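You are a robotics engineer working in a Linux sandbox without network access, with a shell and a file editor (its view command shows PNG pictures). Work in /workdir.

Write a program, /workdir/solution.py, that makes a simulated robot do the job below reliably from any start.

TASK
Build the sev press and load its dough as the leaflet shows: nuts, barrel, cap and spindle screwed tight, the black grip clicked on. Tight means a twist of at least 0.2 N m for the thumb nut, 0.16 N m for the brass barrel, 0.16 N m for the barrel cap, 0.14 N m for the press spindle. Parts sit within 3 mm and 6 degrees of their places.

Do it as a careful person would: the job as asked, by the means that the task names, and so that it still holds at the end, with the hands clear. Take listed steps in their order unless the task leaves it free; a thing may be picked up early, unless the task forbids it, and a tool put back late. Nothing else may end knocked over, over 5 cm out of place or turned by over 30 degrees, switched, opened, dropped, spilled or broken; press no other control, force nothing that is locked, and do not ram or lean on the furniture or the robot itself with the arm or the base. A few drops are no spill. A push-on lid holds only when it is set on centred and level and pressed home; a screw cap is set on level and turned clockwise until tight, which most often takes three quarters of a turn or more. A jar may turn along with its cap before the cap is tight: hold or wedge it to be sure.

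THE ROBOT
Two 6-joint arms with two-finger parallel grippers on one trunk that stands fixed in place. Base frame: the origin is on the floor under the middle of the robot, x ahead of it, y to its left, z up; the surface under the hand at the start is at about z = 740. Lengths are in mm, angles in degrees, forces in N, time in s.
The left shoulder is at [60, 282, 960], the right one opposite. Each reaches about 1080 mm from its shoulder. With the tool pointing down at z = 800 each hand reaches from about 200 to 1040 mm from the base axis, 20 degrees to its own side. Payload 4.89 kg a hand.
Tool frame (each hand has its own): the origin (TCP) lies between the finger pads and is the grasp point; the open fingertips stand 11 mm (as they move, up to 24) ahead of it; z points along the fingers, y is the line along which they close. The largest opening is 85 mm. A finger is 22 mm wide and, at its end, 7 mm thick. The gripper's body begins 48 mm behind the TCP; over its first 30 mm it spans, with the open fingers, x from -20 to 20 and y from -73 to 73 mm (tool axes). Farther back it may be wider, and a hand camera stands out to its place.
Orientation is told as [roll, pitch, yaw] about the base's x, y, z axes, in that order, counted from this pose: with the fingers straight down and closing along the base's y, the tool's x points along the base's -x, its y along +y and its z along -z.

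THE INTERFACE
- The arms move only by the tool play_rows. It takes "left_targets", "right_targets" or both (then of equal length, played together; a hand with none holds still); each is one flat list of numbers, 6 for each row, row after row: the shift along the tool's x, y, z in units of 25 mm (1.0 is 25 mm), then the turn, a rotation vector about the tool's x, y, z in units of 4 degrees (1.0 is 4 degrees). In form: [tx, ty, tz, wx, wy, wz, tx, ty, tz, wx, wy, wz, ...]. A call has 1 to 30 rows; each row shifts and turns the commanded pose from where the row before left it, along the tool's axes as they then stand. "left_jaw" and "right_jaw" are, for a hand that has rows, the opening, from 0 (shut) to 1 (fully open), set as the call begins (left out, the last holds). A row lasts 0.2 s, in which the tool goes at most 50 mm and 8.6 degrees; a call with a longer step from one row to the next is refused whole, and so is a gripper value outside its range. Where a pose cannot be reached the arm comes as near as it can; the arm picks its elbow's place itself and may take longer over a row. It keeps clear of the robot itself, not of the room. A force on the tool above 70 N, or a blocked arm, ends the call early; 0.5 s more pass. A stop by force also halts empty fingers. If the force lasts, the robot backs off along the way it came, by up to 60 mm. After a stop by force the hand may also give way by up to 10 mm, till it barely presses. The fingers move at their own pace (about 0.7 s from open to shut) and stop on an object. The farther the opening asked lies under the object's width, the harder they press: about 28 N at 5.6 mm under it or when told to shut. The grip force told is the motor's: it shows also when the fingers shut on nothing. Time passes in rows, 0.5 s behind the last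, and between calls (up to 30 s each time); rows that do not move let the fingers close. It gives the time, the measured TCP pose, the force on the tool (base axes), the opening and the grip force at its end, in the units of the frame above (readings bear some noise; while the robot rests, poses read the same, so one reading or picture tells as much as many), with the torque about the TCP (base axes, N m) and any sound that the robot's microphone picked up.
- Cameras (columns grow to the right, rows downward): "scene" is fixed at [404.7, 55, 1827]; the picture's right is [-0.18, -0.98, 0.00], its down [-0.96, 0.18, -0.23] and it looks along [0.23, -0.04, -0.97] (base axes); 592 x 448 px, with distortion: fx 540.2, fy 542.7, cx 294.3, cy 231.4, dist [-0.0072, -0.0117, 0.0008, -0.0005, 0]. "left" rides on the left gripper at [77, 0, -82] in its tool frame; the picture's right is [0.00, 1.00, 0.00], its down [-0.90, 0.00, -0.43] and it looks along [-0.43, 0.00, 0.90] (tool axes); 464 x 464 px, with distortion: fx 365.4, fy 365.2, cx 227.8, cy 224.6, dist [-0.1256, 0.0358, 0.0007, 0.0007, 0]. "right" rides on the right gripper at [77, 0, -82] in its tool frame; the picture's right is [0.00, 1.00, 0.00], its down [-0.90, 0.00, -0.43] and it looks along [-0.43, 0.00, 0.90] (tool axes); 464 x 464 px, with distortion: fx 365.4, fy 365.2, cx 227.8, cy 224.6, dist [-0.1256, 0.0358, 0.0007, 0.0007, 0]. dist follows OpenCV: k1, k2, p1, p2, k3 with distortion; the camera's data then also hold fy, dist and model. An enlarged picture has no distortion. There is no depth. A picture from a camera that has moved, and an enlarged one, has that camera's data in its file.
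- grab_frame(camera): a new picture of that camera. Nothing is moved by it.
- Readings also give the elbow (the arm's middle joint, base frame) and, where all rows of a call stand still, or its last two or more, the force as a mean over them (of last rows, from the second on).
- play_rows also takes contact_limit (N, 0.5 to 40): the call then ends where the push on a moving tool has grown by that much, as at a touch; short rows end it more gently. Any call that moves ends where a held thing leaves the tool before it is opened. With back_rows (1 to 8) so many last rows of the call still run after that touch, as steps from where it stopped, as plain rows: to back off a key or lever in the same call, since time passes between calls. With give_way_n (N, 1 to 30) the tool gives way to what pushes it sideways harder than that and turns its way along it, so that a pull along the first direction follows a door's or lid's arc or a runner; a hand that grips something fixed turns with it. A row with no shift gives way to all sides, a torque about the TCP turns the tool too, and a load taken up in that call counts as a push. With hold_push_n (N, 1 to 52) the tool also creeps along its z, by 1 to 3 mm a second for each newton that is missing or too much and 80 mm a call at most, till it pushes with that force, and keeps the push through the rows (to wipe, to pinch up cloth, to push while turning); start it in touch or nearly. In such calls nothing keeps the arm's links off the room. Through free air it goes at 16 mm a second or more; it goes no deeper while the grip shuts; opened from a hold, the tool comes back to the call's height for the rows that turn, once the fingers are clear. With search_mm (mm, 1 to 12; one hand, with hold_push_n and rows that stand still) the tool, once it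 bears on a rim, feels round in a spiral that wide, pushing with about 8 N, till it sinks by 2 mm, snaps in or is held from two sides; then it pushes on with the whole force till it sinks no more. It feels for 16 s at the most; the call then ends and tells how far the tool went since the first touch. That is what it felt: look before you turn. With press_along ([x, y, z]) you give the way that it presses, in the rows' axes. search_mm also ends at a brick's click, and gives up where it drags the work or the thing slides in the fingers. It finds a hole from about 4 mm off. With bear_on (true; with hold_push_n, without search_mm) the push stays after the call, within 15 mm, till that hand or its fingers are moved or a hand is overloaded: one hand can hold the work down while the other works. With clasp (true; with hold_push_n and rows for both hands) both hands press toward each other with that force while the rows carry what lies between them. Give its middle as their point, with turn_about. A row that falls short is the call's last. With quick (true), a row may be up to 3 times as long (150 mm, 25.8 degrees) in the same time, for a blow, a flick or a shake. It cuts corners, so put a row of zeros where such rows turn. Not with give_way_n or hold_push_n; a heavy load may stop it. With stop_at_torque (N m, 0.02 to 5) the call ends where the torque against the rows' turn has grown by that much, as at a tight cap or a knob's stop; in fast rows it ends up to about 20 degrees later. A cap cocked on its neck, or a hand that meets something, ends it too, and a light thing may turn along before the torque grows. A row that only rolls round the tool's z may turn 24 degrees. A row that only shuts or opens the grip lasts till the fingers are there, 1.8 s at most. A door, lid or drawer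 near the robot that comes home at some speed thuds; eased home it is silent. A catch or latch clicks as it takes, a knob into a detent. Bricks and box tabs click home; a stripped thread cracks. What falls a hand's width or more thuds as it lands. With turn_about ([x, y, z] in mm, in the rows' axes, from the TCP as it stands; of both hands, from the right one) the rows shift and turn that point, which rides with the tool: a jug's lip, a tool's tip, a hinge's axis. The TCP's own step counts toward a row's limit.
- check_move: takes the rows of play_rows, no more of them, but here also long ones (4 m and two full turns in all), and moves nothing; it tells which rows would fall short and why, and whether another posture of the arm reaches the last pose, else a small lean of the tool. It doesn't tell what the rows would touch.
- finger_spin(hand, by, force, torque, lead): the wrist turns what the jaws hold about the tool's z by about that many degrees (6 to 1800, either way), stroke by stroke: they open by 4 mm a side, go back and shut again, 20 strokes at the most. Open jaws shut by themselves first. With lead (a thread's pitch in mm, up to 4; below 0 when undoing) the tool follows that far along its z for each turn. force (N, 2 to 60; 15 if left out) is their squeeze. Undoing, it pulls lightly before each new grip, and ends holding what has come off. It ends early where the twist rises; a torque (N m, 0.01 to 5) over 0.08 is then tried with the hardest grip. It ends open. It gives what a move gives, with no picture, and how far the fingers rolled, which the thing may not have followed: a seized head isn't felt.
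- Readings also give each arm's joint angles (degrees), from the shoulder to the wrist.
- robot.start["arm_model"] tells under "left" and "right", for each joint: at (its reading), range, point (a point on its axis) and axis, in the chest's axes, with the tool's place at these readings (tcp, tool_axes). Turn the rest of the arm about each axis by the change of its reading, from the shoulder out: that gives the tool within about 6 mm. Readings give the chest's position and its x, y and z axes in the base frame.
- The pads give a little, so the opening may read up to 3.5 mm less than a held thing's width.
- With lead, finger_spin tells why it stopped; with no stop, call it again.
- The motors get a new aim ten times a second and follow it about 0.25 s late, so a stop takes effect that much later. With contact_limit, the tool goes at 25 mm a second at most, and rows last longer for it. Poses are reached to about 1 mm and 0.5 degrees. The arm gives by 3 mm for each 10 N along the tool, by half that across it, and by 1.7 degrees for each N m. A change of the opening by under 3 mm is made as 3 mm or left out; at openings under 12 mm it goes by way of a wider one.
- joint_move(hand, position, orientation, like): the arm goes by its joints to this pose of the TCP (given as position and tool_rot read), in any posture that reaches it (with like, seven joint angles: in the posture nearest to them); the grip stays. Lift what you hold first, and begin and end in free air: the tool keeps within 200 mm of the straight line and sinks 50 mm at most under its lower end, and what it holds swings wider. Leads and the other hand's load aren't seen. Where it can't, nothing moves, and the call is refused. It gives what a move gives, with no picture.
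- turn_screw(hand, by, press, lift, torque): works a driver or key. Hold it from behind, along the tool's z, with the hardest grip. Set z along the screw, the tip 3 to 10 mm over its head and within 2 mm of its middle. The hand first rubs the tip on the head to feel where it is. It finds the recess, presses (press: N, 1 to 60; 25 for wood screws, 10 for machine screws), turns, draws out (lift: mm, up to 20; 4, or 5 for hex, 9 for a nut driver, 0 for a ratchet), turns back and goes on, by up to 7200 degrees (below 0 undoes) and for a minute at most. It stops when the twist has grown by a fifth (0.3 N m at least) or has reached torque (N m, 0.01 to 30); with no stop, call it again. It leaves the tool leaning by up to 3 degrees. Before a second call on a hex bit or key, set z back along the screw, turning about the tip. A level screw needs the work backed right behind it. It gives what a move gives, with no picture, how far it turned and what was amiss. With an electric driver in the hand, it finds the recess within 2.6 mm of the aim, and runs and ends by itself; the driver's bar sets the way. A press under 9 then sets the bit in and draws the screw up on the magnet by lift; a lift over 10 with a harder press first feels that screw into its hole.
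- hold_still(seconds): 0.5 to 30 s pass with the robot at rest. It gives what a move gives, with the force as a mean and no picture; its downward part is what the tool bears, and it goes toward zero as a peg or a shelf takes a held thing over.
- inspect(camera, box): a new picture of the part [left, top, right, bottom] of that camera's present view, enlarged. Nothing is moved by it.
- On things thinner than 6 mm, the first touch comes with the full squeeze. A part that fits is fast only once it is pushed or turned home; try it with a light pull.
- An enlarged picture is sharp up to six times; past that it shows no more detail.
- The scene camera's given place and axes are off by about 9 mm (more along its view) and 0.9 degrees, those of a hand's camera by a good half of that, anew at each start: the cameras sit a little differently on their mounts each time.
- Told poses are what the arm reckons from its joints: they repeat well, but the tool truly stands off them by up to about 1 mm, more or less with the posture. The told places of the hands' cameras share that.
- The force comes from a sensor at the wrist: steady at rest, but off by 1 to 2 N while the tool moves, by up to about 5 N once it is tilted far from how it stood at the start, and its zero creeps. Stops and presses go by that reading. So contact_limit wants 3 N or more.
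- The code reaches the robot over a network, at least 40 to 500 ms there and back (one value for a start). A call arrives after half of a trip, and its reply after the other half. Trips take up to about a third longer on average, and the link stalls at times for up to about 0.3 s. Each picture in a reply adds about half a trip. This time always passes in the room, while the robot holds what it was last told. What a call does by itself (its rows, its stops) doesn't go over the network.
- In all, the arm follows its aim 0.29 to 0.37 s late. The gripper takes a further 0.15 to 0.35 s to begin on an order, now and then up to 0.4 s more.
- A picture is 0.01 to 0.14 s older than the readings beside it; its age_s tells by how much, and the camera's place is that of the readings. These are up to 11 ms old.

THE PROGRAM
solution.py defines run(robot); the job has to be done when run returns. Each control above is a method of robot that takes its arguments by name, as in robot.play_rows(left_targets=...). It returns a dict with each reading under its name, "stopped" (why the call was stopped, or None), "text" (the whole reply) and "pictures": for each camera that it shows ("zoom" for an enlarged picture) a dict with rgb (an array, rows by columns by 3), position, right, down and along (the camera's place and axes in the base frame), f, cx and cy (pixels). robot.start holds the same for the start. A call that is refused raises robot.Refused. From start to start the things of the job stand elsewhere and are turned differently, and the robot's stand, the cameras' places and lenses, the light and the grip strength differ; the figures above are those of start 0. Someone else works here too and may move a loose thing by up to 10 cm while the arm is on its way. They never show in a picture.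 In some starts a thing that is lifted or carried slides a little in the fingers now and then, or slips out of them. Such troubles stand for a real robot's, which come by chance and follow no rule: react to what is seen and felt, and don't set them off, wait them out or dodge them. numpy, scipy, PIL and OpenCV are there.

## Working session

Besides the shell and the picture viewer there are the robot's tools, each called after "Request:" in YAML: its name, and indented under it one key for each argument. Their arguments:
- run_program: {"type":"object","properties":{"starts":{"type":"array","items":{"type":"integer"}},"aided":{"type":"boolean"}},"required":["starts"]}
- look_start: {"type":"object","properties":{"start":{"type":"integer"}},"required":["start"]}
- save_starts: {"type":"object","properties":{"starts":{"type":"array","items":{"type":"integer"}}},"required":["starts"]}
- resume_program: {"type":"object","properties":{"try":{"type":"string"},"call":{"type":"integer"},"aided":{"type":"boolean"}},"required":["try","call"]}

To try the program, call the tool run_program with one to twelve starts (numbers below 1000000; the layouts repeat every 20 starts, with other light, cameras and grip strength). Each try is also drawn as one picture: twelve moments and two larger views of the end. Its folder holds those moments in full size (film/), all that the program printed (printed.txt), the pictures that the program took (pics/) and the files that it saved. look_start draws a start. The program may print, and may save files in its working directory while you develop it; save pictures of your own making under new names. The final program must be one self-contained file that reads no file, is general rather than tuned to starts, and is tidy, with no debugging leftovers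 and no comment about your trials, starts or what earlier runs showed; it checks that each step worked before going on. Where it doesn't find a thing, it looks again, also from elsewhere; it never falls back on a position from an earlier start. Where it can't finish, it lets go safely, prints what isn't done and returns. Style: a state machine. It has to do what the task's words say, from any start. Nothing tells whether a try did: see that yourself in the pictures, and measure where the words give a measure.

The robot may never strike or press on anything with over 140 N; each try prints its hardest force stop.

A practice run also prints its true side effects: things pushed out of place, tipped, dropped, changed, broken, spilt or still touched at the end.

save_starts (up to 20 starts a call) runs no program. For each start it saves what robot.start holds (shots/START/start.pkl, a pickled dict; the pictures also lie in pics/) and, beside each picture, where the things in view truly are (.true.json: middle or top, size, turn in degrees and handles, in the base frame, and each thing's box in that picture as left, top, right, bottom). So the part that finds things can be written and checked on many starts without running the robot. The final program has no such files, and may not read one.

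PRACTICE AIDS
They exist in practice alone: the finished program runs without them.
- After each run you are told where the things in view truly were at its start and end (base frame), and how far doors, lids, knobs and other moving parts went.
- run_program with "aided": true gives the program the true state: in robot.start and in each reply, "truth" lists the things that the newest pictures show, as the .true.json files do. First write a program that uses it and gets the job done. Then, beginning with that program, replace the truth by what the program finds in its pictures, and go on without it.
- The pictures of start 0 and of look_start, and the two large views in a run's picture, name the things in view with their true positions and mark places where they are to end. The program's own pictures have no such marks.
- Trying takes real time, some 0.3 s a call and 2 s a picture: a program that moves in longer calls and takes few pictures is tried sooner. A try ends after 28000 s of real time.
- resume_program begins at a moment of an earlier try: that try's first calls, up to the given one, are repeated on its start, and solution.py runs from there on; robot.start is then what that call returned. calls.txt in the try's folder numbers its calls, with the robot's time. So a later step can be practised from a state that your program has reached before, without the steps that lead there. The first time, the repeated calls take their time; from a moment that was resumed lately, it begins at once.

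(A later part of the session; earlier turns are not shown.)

Request:
run_program:
  starts: [121,123,128,130,137,139,142,145,147,149]
  aided: true

```text
start 121: the program ran to its end; ended at 1507 s after 754 calls; force stops 0; side effects: none; picture: runs/027_start121/film.png
truly, at the start (base frame, mm): press base middle [753.0, 146.0, 774.0], turned -88.0 degrees; catch dish middle [815.0, 310.0, 761.0], turned -90.0 degrees; leg sleeve middle [683.0, 310.0, 770.0], turned 170.0 degrees; leg sleeve middle [720.0, 323.0, 770.0], turned 148.0 degrees; leg sleeve middle [847.0, 374.0, 770.0], turned -102.0 degrees; three-armed cradle middle [691.0, 516.0, 756.0], turned -12.0 degrees; steel die middle [611.0, -56.0, 755.0], turned -47.0 degrees; dough roll middle [747.0, -254.0, 768.0], turned 178.0 degrees; white piston middle [725.0, -45.0, 760.0], turned -90.0 degrees; thumb nut middle [613.0, 246.0, 752.0], turned 4.0 degrees; thumb nut middle [625.0, 350.0, 756.0], turned -90.0 degrees; thumb nut middle [625.0, 410.0, 756.0], turned -90.0 degrees; brass barrel middle [875.0, -158.0, 780.0], turned -134.0 degrees; barrel cap middle [651.0, -148.0, 759.0], turned 88.0 degrees; press spindle middle [854.0, -31.0, 759.0], turned -21.0 degrees; black hand grip middle [460.0, -164.0, 753.0], turned 49.0 degrees
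truly, at the end (base frame, mm): press base middle [752.0, 146.0, 774.0], turned -89.0 degrees; catch dish middle [752.0, 146.0, 764.0], turned -89.0 degrees; leg sleeve middle [813.0, 147.0, 773.0], turned 143.0 degrees; leg sleeve middle [723.0, 93.0, 773.0], turned 78.0 degrees; leg sleeve middle [722.0, 197.0, 773.0], turned -69.0 degrees; three-armed cradle middle [767.0, 146.0, 801.0], turned -89.0 degrees; thumb nut middle [812.0, 147.0, 809.0], turned 91.0 degrees; thumb nut middle [721.0, 197.0, 809.0], turned 152.0 degrees; thumb nut middle [723.0, 93.0, 809.0], turned -129.0 degrees; brass barrel middle [752.0, 146.0, 835.0], turned -28.0 degrees; barrel cap middle [752.0, 146.0, 871.0], turned 123.0 degrees; black hand grip middle [752.0, 146.0, 937.0], turned 76.0 degrees; yellow t-shirt middle [683.0, -491.0, 772.0], its own corners (two of the hem, then the upper outer ends) [[604.0, -495.0, 741.0], [676.0, -487.0, 741.0], [732.0, -589.0, 741.0], [628.0, -414.0, 741.0]], the middle of its top edge [767.0, -514.0, 745.0], 21% lying open; leg board middle [730.0, 395.0, 748.0], turned -90.0 degrees
faults [('sleeve', ['drop']), ('cradle', ['flip', 'drop']), ('barrel', ['drop']), ('cap', ['drop'])]
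leg sleeve: injected drop
cradle: injected drop
brass barrel: injected drop
barrel cap: injected drop
The press is built and loaded.
time 1507.1 calls 754

start 123: the program ran to its end; ended at 1661 s after 932 calls; force stops 0; side effects: none; picture: runs/027_start123/film.png
truly, at the start (base frame, mm): press base middle [688.0, 155.0, 774.0], turned -4.0 degrees; catch dish middle [736.0, 317.0, 761.0], turned 144.0 degrees; leg sleeve middle [635.0, 290.0, 770.0], turned -90.0 degrees; leg sleeve middle [661.0, 507.0, 770.0], turned -95.0 degrees; leg sleeve middle [614.0, 392.0, 770.0], turned 154.0 degrees; three-armed cradle middle [772.0, 473.0, 762.0], turned 114.0 degrees; steel die middle [540.0, -27.0, 754.0], turned 52.0 degrees; dough roll middle [761.0, -155.0, 768.0], turned -171.0 degrees; white piston middle [624.0, -25.0, 760.0], turned -10.0 degrees; thumb nut middle [575.0, 290.0, 756.0], turned -90.0 degrees; thumb nut middle [575.0, 350.0, 756.0], turned -90.0 degrees; thumb nut middle [575.0, 410.0, 756.0], turned -90.0 degrees; brass barrel middle [783.0, -228.0, 782.0], turned 78.0 degrees; barrel cap middle [577.0, -120.0, 759.0], turned 65.0 degrees; press spindle middle [703.0, -289.0, 750.0], turned -88.0 degrees; black hand grip middle [449.0, -247.0, 753.0], turned -105.0 degrees
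truly, at the end (base frame, mm): press base middle [687.0, 155.0, 774.0], turned -4.0 degrees; catch dish middle [687.0, 155.0, 764.0], turned 103.0 degrees; leg sleeve middle [737.0, 122.0, 773.0], turned -90.0 degrees; leg sleeve middle [691.0, 214.0, 773.0], turned -121.0 degrees; leg sleeve middle [633.0, 128.0, 773.0], turned 121.0 degrees; three-armed cradle middle [674.0, 148.0, 801.0], turned 116.0 degrees; thumb nut middle [691.0, 215.0, 809.0], turned -92.0 degrees; thumb nut middle [737.0, 121.0, 809.0], turned -110.0 degrees; thumb nut middle [633.0, 128.0, 809.0], turned -123.0 degrees; brass barrel middle [688.0, 155.0, 836.0], turned 100.0 degrees; barrel cap middle [688.0, 155.0, 871.0], turned 89.0 degrees; press spindle middle [688.0, 155.0, 900.0], turned 56.0 degrees; black hand grip middle [688.0, 155.0, 937.0], turned 161.0 degrees; yellow t-shirt middle [633.0, -490.0, 772.0], its own corners (two of the hem, then the upper outer ends) [[554.0, -495.0, 741.0], [626.0, -487.0, 741.0], [682.0, -589.0, 741.0], [578.0, -413.0, 741.0]], the middle of its top edge [717.0, -513.0, 745.0], 21% lying open; leg board middle [680.0, 395.0, 748.0], turned -90.0 degrees; blue napkin middle [641.0, 718.0, 765.0], its own corners [[600.0, 726.0, 741.0], [638.0, 828.0, 741.0], [592.0, 737.0, 789.0], [707.0, 594.0, 743.0]], 21% lying open
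faults [('barrel', ['drop']), ('piston', ['drop']), ('spindle', ['drop']), ('grip', ['drop'])]
brass barrel: injected drop
white piston: injected drop
white piston: it is not where it was seen
white piston: it is not where it was seen
white piston: it is not where it was seen
white piston: it is not where it was seen
white piston: it is not where it was seen
white piston: it is not where it was seen
press spindle: injected drop
black hand grip: injected drop
The press is built and loaded.
time 1661.1 calls 932

start 128: the program ran to its end; ended at 1034 s after 547 calls; force stops 0; side effects: none; picture: runs/027_start128/film.png
truly, at the start (base frame, mm): press base middle [667.0, 21.0, 774.0], turned -102.0 degrees; catch dish middle [765.0, 224.0, 761.0], turned -86.0 degrees; leg sleeve middle [637.0, 195.0, 770.0], turned -86.0 degrees; leg sleeve middle [638.0, 374.0, 770.0], turned 0.0 degrees; leg sleeve middle [701.0, 268.0, 770.0], turned 93.0 degrees; three-armed cradle middle [759.0, 401.0, 762.0], turned -148.0 degrees; steel die middle [602.0, -138.0, 755.0], turned -100.0 degrees; dough roll middle [659.0, -222.0, 768.0], turned -157.0 degrees; white piston middle [675.0, -145.0, 760.0], turned -90.0 degrees; thumb nut middle [588.0, 170.0, 756.0], turned 78.0 degrees; thumb nut middle [573.0, 251.0, 756.0], turned -86.0 degrees; thumb nut middle [537.0, 351.0, 756.0], turned 84.0 degrees; brass barrel middle [807.0, -305.0, 782.0], turned 21.0 degrees; barrel cap middle [557.0, -225.0, 759.0], turned 41.0 degrees; press spindle middle [770.0, -145.0, 783.0], turned -90.0 degrees; black hand grip middle [460.0, -347.0, 753.0], turned -29.0 degrees
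truly, at the end (base frame, mm): press base middle [667.0, 21.0, 774.0], turned -101.0 degrees; catch dish middle [668.0, 21.0, 764.0], turned -85.0 degrees; leg sleeve middle [647.0, 78.0, 773.0], turned -54.0 degrees; leg sleeve middle [628.0, -23.0, 773.0], turned -34.0 degrees; leg sleeve middle [726.0, 11.0, 773.0], turned 43.0 degrees; three-armed cradle middle [657.0, 10.0, 801.0], turned 139.0 degrees; thumb nut middle [628.0, -24.0, 809.0], turned 64.0 degrees; thumb nut middle [726.0, 10.0, 809.0], turned -112.0 degrees; thumb nut middle [648.0, 78.0, 809.0], turned 56.0 degrees; brass barrel middle [667.0, 21.0, 835.0], turned 55.0 degrees; barrel cap middle [667.0, 21.0, 871.0], turned 56.0 degrees; black hand grip middle [667.0, 21.0, 937.0], turned 0.0 degrees; yellow t-shirt middle [633.0, -591.0, 772.0], its own corners (two of the hem, then the upper outer ends) [[554.0, -595.0, 741.0], [626.0, -587.0, 741.0], [682.0, -689.0, 741.0], [578.0, -514.0, 741.0]], the middle of its top edge [717.0, -614.0, 745.0], 21% lying open; blue napkin middle [642.0, 618.0, 765.0], its own corners [[600.0, 626.0, 741.0], [638.0, 728.0, 741.0], [592.0, 637.0, 789.0], [707.0, 494.0, 743.0]], 21% lying open; leg board middle [675.0, 303.0, 748.0], turned -86.0 degrees
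faults [('dish', ['drop']), ('nut', ['drop'])]
catch dish: injected drop
thumb nut: injected drop
The press is built and loaded.
time 1034.0 calls 547

start 130: the program ran to its end; ended at 1272 s after 669 calls; force stops 0; side effects: sev dough broken; picture: runs/027_start130/film.png
truly, at the start (base frame, mm): press base middle [750.0, 98.0, 774.0], turned -87.0 degrees; catch dish middle [815.0, 260.0, 761.0], turned -90.0 degrees; leg sleeve middle [676.0, 255.0, 770.0], turned 160.0 degrees; leg sleeve middle [750.0, 267.0, 770.0], turned 38.0 degrees; leg sleeve middle [678.0, 301.0, 770.0], turned 94.0 degrees; three-armed cradle middle [824.0, 412.0, 761.0], turned -128.0 degrees; steel die middle [604.0, -97.0, 755.0], turned -38.0 degrees; dough roll middle [909.0, -182.0, 759.0], turned -88.0 degrees; white piston middle [803.0, -37.0, 756.0], turned 17.0 degrees; thumb nut middle [625.0, 240.0, 756.0], turned -90.0 degrees; thumb nut middle [625.0, 300.0, 756.0], turned -90.0 degrees; thumb nut middle [625.0, 342.0, 756.0], turned -21.0 degrees; brass barrel middle [676.0, -263.0, 782.0], turned 87.0 degrees; barrel cap middle [640.0, -185.0, 759.0], turned -90.0 degrees; press spindle middle [767.0, -96.0, 760.0], turned 36.0 degrees; black hand grip middle [561.0, -223.0, 753.0], turned 88.0 degrees
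truly, at the end (base frame, mm): press base middle [747.0, 98.0, 774.0], turned -86.0 degrees; catch dish middle [747.0, 98.0, 764.0], turned -78.0 degrees; leg sleeve middle [807.0, 103.0, 773.0], turned 147.0 degrees; leg sleeve middle [722.0, 44.0, 773.0], turned 12.0 degrees; leg sleeve middle [714.0, 148.0, 773.0], turned 124.0 degrees; three-armed cradle middle [740.0, 85.0, 801.0], turned 154.0 degrees; steel die middle [747.0, 98.0, 808.0], turned -27.0 degrees; dough roll middle [544.0, 238.0, 759.0], turned -108.0 degrees; white piston middle [811.0, -36.0, 756.0], turned 11.0 degrees; thumb nut middle [807.0, 103.0, 809.0], turned -115.0 degrees; thumb nut middle [721.0, 44.0, 809.0], turned -122.0 degrees; thumb nut middle [714.0, 148.0, 809.0], turned -87.0 degrees; brass barrel middle [747.0, 98.0, 836.0], turned 144.0 degrees; barrel cap middle [640.0, -185.0, 759.0], turned -90.0 degrees; press spindle middle [777.0, -106.0, 760.0], turned -38.0 degrees; black hand grip middle [561.0, -223.0, 753.0], turned 88.0 degrees
faults [('cradle', ['flip']), ('nut', ['drop']), ('barrel', ['drop']), ('roll', ['drop']), ('cap', ['drop'])]
thumb nut: injected drop
thumb nut: it is not where it was seen
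brass barrel: injected drop
dough roll: injected drop
dough roll: something lies on the spot for it
dough roll: something lies on the spot for it
dough roll: something lies on the spot for it
dough roll: something lies on the spot for it
dough roll: something lies on the spot for it
dough roll: something lies on the spot for it
dough roll: something lies on the spot for it
dough roll: something lies on the spot for it
dough roll: something lies on the spot for it
dough roll: something lies on the spot for it
dough roll: something lies on the spot for it
Not done: dough roll, white piston, barrel cap, press spindle, black hand grip
time 1272.1 calls 669

start 137: the program ran to its end; ended at 1918 s after 997 calls; force stops 0; side effects: none; picture: runs/027_start137/film.png
truly, at the start (base frame, mm): press base middle [704.0, 32.0, 774.0], turned 165.0 degrees; catch dish middle [765.0, 210.0, 761.0], turned -90.0 degrees; leg sleeve middle [651.0, 428.0, 770.0], turned 115.0 degrees; leg sleeve middle [586.0, 376.0, 770.0], turned -165.0 degrees; leg sleeve middle [667.0, 244.0, 770.0], turned 125.0 degrees; three-armed cradle middle [788.0, 393.0, 760.0], turned -124.0 degrees; steel die middle [604.0, -150.0, 755.0], turned 153.0 degrees; dough roll middle [761.0, -355.0, 768.0], turned 86.0 degrees; white piston middle [675.0, -145.0, 760.0], turned -90.0 degrees; thumb nut middle [575.0, 190.0, 756.0], turned -90.0 degrees; thumb nut middle [575.0, 250.0, 756.0], turned -90.0 degrees; thumb nut middle [575.0, 310.0, 756.0], turned -90.0 degrees; brass barrel middle [615.0, -350.0, 782.0], turned 100.0 degrees; barrel cap middle [590.0, -235.0, 759.0], turned -90.0 degrees; press spindle middle [736.0, -134.0, 760.0], turned 33.0 degrees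; black hand grip middle [441.0, -245.0, 753.0], turned -24.0 degrees
truly, at the end (base frame, mm): press base middle [703.0, 32.0, 774.0], turned 165.0 degrees; catch dish middle [702.0, 32.0, 764.0], turned -112.0 degrees; leg sleeve middle [661.0, 74.0, 773.0], turned 38.0 degrees; leg sleeve middle [761.0, 46.0, 773.0], turned 158.0 degrees; leg sleeve middle [687.0, -26.0, 773.0], turned 110.0 degrees; three-armed cradle middle [717.0, 35.0, 801.0], turned -75.0 degrees; white piston middle [702.0, 32.0, 854.0], turned 36.0 degrees; thumb nut middle [661.0, 75.0, 809.0], turned -101.0 degrees; thumb nut middle [687.0, -26.0, 809.0], turned -118.0 degrees; thumb nut middle [761.0, 47.0, 809.0], turned -104.0 degrees; brass barrel middle [702.0, 32.0, 835.0], turned 140.0 degrees; barrel cap middle [442.0, -250.0, 750.0], turned 86.0 degrees; press spindle middle [731.0, -124.0, 760.0], turned 107.0 degrees; black hand grip middle [353.0, -218.0, 753.0], turned -100.0 degrees; yellow t-shirt middle [633.0, -590.0, 772.0], its own corners (two of the hem, then the upper outer ends) [[554.0, -595.0, 741.0], [626.0, -587.0, 741.0], [682.0, -689.0, 741.0], [579.0, -513.0, 741.0]], the middle of its top edge [717.0, -613.0, 745.0], 21% lying open; blue napkin middle [641.0, 618.0, 765.0], its own corners [[600.0, 626.0, 741.0], [638.0, 728.0, 741.0], [592.0, 637.0, 789.0], [707.0, 494.0, 743.0]], 21% lying open
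faults [('cradle', ['drop']), ('die', ['drop']), ('barrel', ['drop']), ('piston', ['drop']), ('cap', ['drop']), ('grip', ['drop'])]
catch dish: it is not where it was seen
cradle: injected drop
steel die: injected drop
brass barrel: injected drop
white piston: injected drop
barrel cap: injected drop
barrel cap: there is no way to take it
barrel cap: it is not where it was seen
barrel cap: there is no way to take it
barrel cap: it is not where it was seen
barrel cap: it is not where it was seen
barrel cap: it is not where it was seen
barrel cap: it is not where it was seen
barrel cap: it is not where it was seen
barrel cap: it is not where it was seen
barrel cap: it is not in sight
barrel cap: there is no way to take it
Not done: barrel cap, press spindle, black hand grip
time 1917.5 calls 997

start 139: the program ran to its end; ended at 1694 s after 879 calls; force stops 0; side effects: sev dough broken; picture: runs/027_start139/film.png
truly, at the start (base frame, mm): press base middle [738.0, -40.0, 774.0], turned -80.0 degrees; catch dish middle [815.0, 160.0, 761.0], turned -90.0 degrees; leg sleeve middle [723.0, 147.0, 770.0], turned -158.0 degrees; leg sleeve middle [748.0, 220.0, 770.0], turned 81.0 degrees; leg sleeve middle [647.0, 333.0, 770.0], turned -164.0 degrees; three-armed cradle middle [823.0, 350.0, 762.0], turned -173.0 degrees; steel die middle [658.0, -207.0, 755.0], turned 111.0 degrees; dough roll middle [807.0, -371.0, 768.0], turned 46.0 degrees; white piston middle [725.0, -195.0, 760.0], turned -90.0 degrees; thumb nut middle [621.0, 119.0, 756.0], turned 21.0 degrees; thumb nut middle [625.0, 200.0, 756.0], turned -90.0 degrees; thumb nut middle [625.0, 260.0, 756.0], turned -90.0 degrees; brass barrel middle [729.0, -322.0, 782.0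], turned 102.0 degrees; barrel cap middle [640.0, -285.0, 759.0], turned -90.0 degrees; press spindle middle [796.0, -200.0, 759.0], turned 151.0 degrees; black hand grip middle [522.0, -388.0, 753.0], turned -19.0 degrees
truly, at the end (base frame, mm): 
faults [('barrel', ['drop']), ('cap', ['flip', 'drop']), ('spindle', ['drop'])]
steel die: it is not where it was seen
brass barrel: injected drop
barrel cap: there is no way to take it
barrel cap: it is not where it was seen
barrel cap: it is not where it was seen
barrel cap: there is no way to take it
barrel cap: it is not where it was seen
barrel cap: it is not where it was seen
barrel cap: it is not where it was seen
barrel cap: it is not where it was seen
barrel cap: it is not in sight
barrel cap: there is no way to take it
barrel cap: it is not where it was seen
Not done: barrel cap, press spindle, black hand grip
time 1693.7 calls 879

start 142: the program ran to its end; ended at 711 s after 368 calls; force stops 0; side effects: none; picture: runs/027_start142/film.png
truly, at the start (base frame, mm): press base middle [638.0, 153.0, 774.0], turned -87.0 degrees; catch dish middle [692.0, 313.0, 761.0], turned 34.0 degrees; leg sleeve middle [587.0, 284.0, 770.0], turned -89.0 degrees; leg sleeve middle [558.0, 456.0, 770.0], turned 138.0 degrees; leg sleeve middle [614.0, 436.0, 770.0], turned 21.0 degrees; three-armed cradle middle [722.0, 470.0, 760.0], turned -114.0 degrees; steel die middle [490.0, -24.0, 753.0], turned -50.0 degrees; dough roll middle [609.0, -247.0, 768.0], turned 87.0 degrees; white piston middle [606.0, -44.0, 760.0], turned 139.0 degrees; thumb nut middle [527.0, 282.0, 756.0], turned -89.0 degrees; thumb nut middle [526.0, 342.0, 756.0], turned -89.0 degrees; thumb nut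 middle [514.0, 434.0, 756.0], turned -53.0 degrees; brass barrel middle [685.0, -227.0, 782.0], turned -153.0 degrees; barrel cap middle [540.0, -135.0, 759.0], turned -90.0 degrees; press spindle middle [720.0, -45.0, 783.0], turned -90.0 degrees; black hand grip middle [380.0, -166.0, 753.0], turned 109.0 degrees
truly, at the end (base frame, mm): press base middle [630.0, 140.0, 774.0], turned -88.0 degrees; catch dish middle [630.0, 140.0, 764.0], turned 35.0 degrees; leg sleeve middle [598.0, 191.0, 773.0], turned -64.0 degrees; leg sleeve middle [441.0, 141.0, 761.0], turned 82.0 degrees; leg sleeve middle [602.0, 87.0, 773.0], turned -27.0 degrees; three-armed cradle middle [722.0, 470.0, 760.0], turned -114.0 degrees; steel die middle [490.0, -24.0, 753.0], turned -50.0 degrees; dough roll middle [609.0, -247.0, 768.0], turned 87.0 degrees; white piston middle [606.0, -44.0, 760.0], turned 139.0 degrees; thumb nut middle [527.0, 282.0, 756.0], turned -89.0 degrees; thumb nut middle [526.0, 342.0, 756.0], turned -89.0 degrees; thumb nut middle [514.0, 434.0, 756.0], turned -53.0 degrees; brass barrel middle [685.0, -227.0, 782.0], turned -153.0 degrees; barrel cap middle [540.0, -135.0, 759.0], turned -90.0 degrees; press spindle middle [720.0, -45.0, 783.0], turned -90.0 degrees; black hand grip middle [380.0, -166.0, 753.0], turned 109.0 degrees
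faults [('dish', ['drop']), ('sleeve', ['drop']), ('cradle', ['drop']), ('nut', ['drop']), ('nut', ['drop']), ('cap', ['drop']), ('spindle', ['drop'])]
catch dish: injected drop
leg sleeve: injected drop
Not done: leg sleeve, leg sleeve, cradle, thumb nut, thumb nut, thumb nut, steel die, brass barrel, dough roll, white piston, barrel cap, press spindle, black hand grip
time 710.8 calls 368

start 145: the program ran to its end; ended at 1564 s after 792 calls; force stops 0; side effects: none; picture: runs/027_start145/film.png
truly, at the start (base frame, mm): press base middle [706.0, 94.0, 774.0], turned -100.0 degrees; catch dish middle [765.0, 260.0, 761.0], turned -90.0 degrees; leg sleeve middle [635.0, 240.0, 770.0], turned -90.0 degrees; leg sleeve middle [589.0, 391.0, 770.0], turned -34.0 degrees; leg sleeve middle [700.0, 307.0, 770.0], turned -173.0 degrees; three-armed cradle middle [758.0, 433.0, 763.0], turned -139.0 degrees; steel die middle [585.0, -95.0, 755.0], turned -90.0 degrees; dough roll middle [782.0, -286.0, 768.0], turned 146.0 degrees; white piston middle [675.0, -95.0, 760.0], turned -90.0 degrees; thumb nut middle [575.0, 240.0, 756.0], turned -90.0 degrees; thumb nut middle [577.0, 313.0, 756.0], turned 77.0 degrees; thumb nut middle [552.0, 444.0, 756.0], turned -16.0 degrees; brass barrel middle [670.0, -279.0, 782.0], turned -111.0 degrees; barrel cap middle [554.0, -185.0, 759.0], turned 34.0 degrees; press spindle middle [744.0, -96.0, 759.0], turned -129.0 degrees; black hand grip middle [407.0, -265.0, 753.0], turned 176.0 degrees
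truly, at the end (base frame, mm): press base middle [706.0, 95.0, 774.0], turned -99.0 degrees; catch dish middle [707.0, 96.0, 764.0], turned -96.0 degrees; leg sleeve middle [684.0, 150.0, 773.0], turned -32.0 degrees; leg sleeve middle [766.0, 86.0, 773.0], turned -104.0 degrees; leg sleeve middle [669.0, 48.0, 773.0], turned 141.0 degrees; three-armed cradle middle [697.0, 82.0, 801.0], turned 141.0 degrees; thumb nut middle [685.0, 151.0, 809.0], turned -98.0 degrees; thumb nut middle [766.0, 86.0, 809.0], turned 51.0 degrees; thumb nut middle [669.0, 48.0, 809.0], turned -68.0 degrees; brass barrel middle [707.0, 94.0, 836.0], turned -68.0 degrees; barrel cap middle [707.0, 94.0, 872.0], turned 63.0 degrees; black hand grip middle [707.0, 94.0, 937.0], turned -159.0 degrees; yellow t-shirt middle [633.0, -541.0, 772.0], its own corners (two of the hem, then the upper outer ends) [[554.0, -545.0, 741.0], [626.0, -537.0, 741.0], [682.0, -639.0, 741.0], [578.0, -464.0, 741.0]], the middle of its top edge [717.0, -564.0, 745.0], 21% lying open; blue napkin middle [642.0, 668.0, 765.0], its own corners [[600.0, 676.0, 741.0], [638.0, 778.0, 741.0], [592.0, 687.0, 789.0], [707.0, 544.0, 743.0]], 21% lying open; leg board middle [679.0, 345.0, 748.0], turned -90.0 degrees
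faults [('sleeve', ['drop']), ('sleeve', ['drop']), ('die', ['drop']), ('cap', ['drop']), ('spindle', ['drop'])]
leg sleeve: injected drop
leg sleeve: injected drop
thumb nut: it did not come up with the hand
steel die: injected drop
white piston: it is not in sight
barrel cap: injected drop
press spindle: injected drop
press spindle: a move was stopped (stopped in row 11 (right hand): the held thing left the tool; the commanded pose is now the measured one)
The press is built and loaded.
time 1563.7 calls 792

start 147: the program ran to its end; ended at 1356 s after 784 calls; force stops 0; side effects: none; picture: runs/027_start147/film.png
truly, at the start (base frame, mm): press base middle [633.0, 91.0, 774.0], turned -98.0 degrees; catch dish middle [674.0, 295.0, 761.0], turned -153.0 degrees; leg sleeve middle [499.0, 402.0, 770.0], turned 102.0 degrees; leg sleeve middle [582.0, 307.0, 770.0], turned 48.0 degrees; leg sleeve middle [587.0, 345.0, 770.0], turned -90.0 degrees; three-armed cradle middle [682.0, 445.0, 761.0], turned 21.0 degrees; steel die middle [535.0, -95.0, 755.0], turned -90.0 degrees; dough roll middle [644.0, -167.0, 768.0], turned -106.0 degrees; white piston middle [625.0, -95.0, 760.0], turned -90.0 degrees; thumb nut middle [528.0, 235.0, 756.0], turned -90.0 degrees; thumb nut middle [528.0, 295.0, 756.0], turned -90.0 degrees; thumb nut middle [527.0, 355.0, 756.0], turned -90.0 degrees; brass barrel middle [745.0, -190.0, 782.0], turned 23.0 degrees; barrel cap middle [563.0, -175.0, 759.0], turned 98.0 degrees; press spindle middle [722.0, -58.0, 760.0], turned 167.0 degrees; black hand grip middle [376.0, -217.0, 753.0], turned 53.0 degrees
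truly, at the end (base frame, mm): press base middle [633.0, 91.0, 774.0], turned -98.0 degrees; catch dish middle [634.0, 91.0, 764.0], turned -157.0 degrees; leg sleeve middle [692.0, 83.0, 773.0], turned 43.0 degrees; leg sleeve middle [611.0, 147.0, 773.0], turned 73.0 degrees; leg sleeve middle [595.0, 44.0, 773.0], turned -132.0 degrees; three-armed cradle middle [628.0, 105.0, 801.0], turned 21.0 degrees; thumb nut middle [692.0, 83.0, 809.0], turned -25.0 degrees; thumb nut middle [596.0, 44.0, 809.0], turned -159.0 degrees; thumb nut middle [611.0, 147.0, 809.0], turned -129.0 degrees; brass barrel middle [633.0, 91.0, 835.0], turned 45.0 degrees; barrel cap middle [633.0, 91.0, 871.0], turned 125.0 degrees; black hand grip middle [633.0, 91.0, 937.0], turned 66.0 degrees; yellow t-shirt middle [583.0, -541.0, 772.0], its own corners (two of the hem, then the upper outer ends) [[504.0, -545.0, 741.0], [576.0, -537.0, 741.0], [632.0, -639.0, 741.0], [528.0, -464.0, 741.0]], the middle of its top edge [667.0, -564.0, 745.0], 21% lying open; blue napkin middle [592.0, 668.0, 765.0], its own corners [[550.0, 676.0, 741.0], [588.0, 778.0, 741.0], [542.0, 687.0, 789.0], [657.0, 544.0, 743.0]], 21% lying open; leg board middle [632.0, 340.0, 748.0], turned -90.0 degrees
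faults [('dish', ['drop']), ('nut', ['drop']), ('nut', ['drop']), ('spindle', ['drop'])]
catch dish: injected drop
thumb nut: injected drop
thumb nut: injected drop
thumb nut: it is not where it was seen
press spindle: it is not where it was seen
press spindle: injected drop
The press is built and loaded.
time 1356.3 calls 784

start 149: the program ran to its end; ended at 1630 s after 829 calls; force stops 0; side effects: none; picture: runs/027_start149/film.png
truly, at the start (base frame, mm): press base middle [718.0, 82.0, 774.0], turned -93.0 degrees; catch dish middle [765.0, 260.0, 761.0], turned -90.0 degrees; leg sleeve middle [673.0, 255.0, 770.0], turned 138.0 degrees; leg sleeve middle [642.0, 464.0, 770.0], turned -36.0 degrees; leg sleeve middle [646.0, 376.0, 770.0], turned -96.0 degrees; three-armed cradle middle [765.0, 392.0, 764.0], turned -116.0 degrees; steel die middle [603.0, -74.0, 755.0], turned 96.0 degrees; dough roll middle [651.0, -290.0, 768.0], turned 158.0 degrees; white piston middle [716.0, -95.0, 760.0], turned -179.0 degrees; thumb nut middle [575.0, 240.0, 756.0], turned -90.0 degrees; thumb nut middle [575.0, 300.0, 756.0], turned -90.0 degrees; thumb nut middle [617.0, 218.0, 756.0], turned 28.0 degrees; brass barrel middle [768.0, -202.0, 782.0], turned 173.0 degrees; barrel cap middle [609.0, -177.0, 759.0], turned 71.0 degrees; press spindle middle [806.0, -73.0, 761.0], turned -19.0 degrees; black hand grip middle [474.0, -239.0, 753.0], turned -40.0 degrees
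truly, at the end (base frame, mm): press base middle [718.0, 82.0, 774.0], turned -93.0 degrees; catch dish middle [717.0, 82.0, 764.0], turned -97.0 degrees; leg sleeve middle [691.0, 135.0, 773.0], turned -165.0 degrees; leg sleeve middle [777.0, 79.0, 773.0], turned -31.0 degrees; leg sleeve middle [685.0, 33.0, 773.0], turned 93.0 degrees; three-armed cradle middle [733.0, 81.0, 801.0], turned -93.0 degrees; thumb nut middle [690.0, 136.0, 809.0], turned -107.0 degrees; thumb nut middle [778.0, 79.0, 809.0], turned -114.0 degrees; thumb nut middle [685.0, 32.0, 809.0], turned 8.0 degrees; brass barrel middle [718.0, 82.0, 835.0], turned 176.0 degrees; barrel cap middle [718.0, 82.0, 871.0], turned 81.0 degrees; black hand grip middle [718.0, 82.0, 937.0], turned -14.0 degrees; yellow t-shirt middle [633.0, -541.0, 772.0], its own corners (two of the hem, then the upper outer ends) [[554.0, -545.0, 741.0], [626.0, -537.0, 741.0], [682.0, -639.0, 741.0], [578.0, -464.0, 741.0]], the middle of its top edge [717.0, -564.0, 745.0], 21% lying open; blue napkin middle [642.0, 668.0, 765.0], its own corners [[600.0, 676.0, 741.0], [638.0, 778.0, 741.0], [592.0, 687.0, 789.0], [707.0, 544.0, 743.0]], 21% lying open; leg board middle [680.0, 345.0, 748.0], turned -90.0 degrees
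faults [('cradle', ['drop']), ('nut', ['drop']), ('barrel', ['drop']), ('grip', ['drop'])]
leg sleeve: a move was stopped (stopped in row 13 (left hand): the held thing left the tool; the commanded pose is now the measured one)
cradle: injected drop
thumb nut: injected drop
steel die: a move was stopped (stopped in row 5 (right hand): the held thing left the tool; the commanded pose is now the measured one)
steel die: it did not come up with the hand
brass barrel: injected drop
black hand grip: injected drop
The press is built and loaded.
time 1629.9 calls 829
```

```bash
cd /workdir && ls && wc -l src/* && grep -n -i "dough" runs/027_start139/log.txt | head -60
```

```text
both.sh
build.sh
cams.pkl
data.py
dev.py
e1.py
e2.py
ed.py
exp
fin.py
final_022.py
geo.pkl
geo1.py
geo2.py
geo3.py
geo4.py
last.sh
lg.sh
lib0.py
mock.py
mock0.py
mont.py
mounts0.pkl
ov.py
pics
runs
shots
solution.py
src
src_014
src_018
src_020
src_021
src_022
src_026
src_027
st.py
start0
sum.py
survey.py
survey.txt
t1.py
t10.py
t11.py
t12.py
t13.py
t14.py
t15.py
t16.py
t2.py
t20.py
t21.py
t22.py
t23.py
t24.py
t25.py
t26.py
t27.py
t28.py
t29.py
t3.py
t30.py
t31.py
t32.py
t33.py
t34.py
t35.py
t36.py
t37.py
t38.py
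t39.py
t4.py
t40.py
t41.py
t42.py
t5.py
t6.py
t7.py
t8.py
t9.py
tw.py
v
vis0.py
    94 src/a_head.py
   259 src/b_shapes.py
   190 src/c_vision.py
   234 src/d_arm.py
   290 src/e_survey.py
   133 src/f_world.py
    63 src/g_calib.py
   236 src/h_plan.py
   557 src/i_job.py
  2056 total
36:    dough roll sc0.60 su158 p[808.0, -371.7, 749.6] tilt2.6 yaw0.0 
422:    dough roll sc0.61 su166 p[807.9, -371.9, 786.4] tilt176.9 yaw179.9 
506:    dough roll sc0.60 su156 p[807.7, -372.2, 786.2] tilt176.5 yaw179.9 
545:# locate dough roll call438 t770.7
548:  > locate.recognise v[440, 442] dough roll sc0.72 su123 p[806.7, -371.6, 789.3] tilt179.7 yaw180.0 TRUE [807.0, -371.0, 768.0] tilt0 z[749.0, 787.0]
549:# pick dough roll call442 t777.0
552:  > pick.fit v[440, 442, 444] dough roll sc0.70 su169 p[806.8, -371.5, 751.1] tilt0.2 yaw-169.4 TRUE [807.0, -371.0, 768.0] tilt0 z[749.0, 787.0]
553:  > pick.fit v[444] dough roll sc0.60 su55 p[806.7, -371.2, 751.1] tilt0.3 yaw-169.4 TRUE [807.0, -371.0, 768.0] tilt0 z[749.0, 787.0]
567:# fit_part dough roll call457 t797.9
578:# check dough roll call467 t813.2
581:  > see_dough.best_fit v[469] dough roll sc0.49 su29 p[736.9, -41.2, 805.5] tilt0.6 yaw40.3 TRUE [736.0, -41.0, 824.0] tilt0 z[805.0, 843.0]
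582:# next_step dough roll call470 t814.9
```

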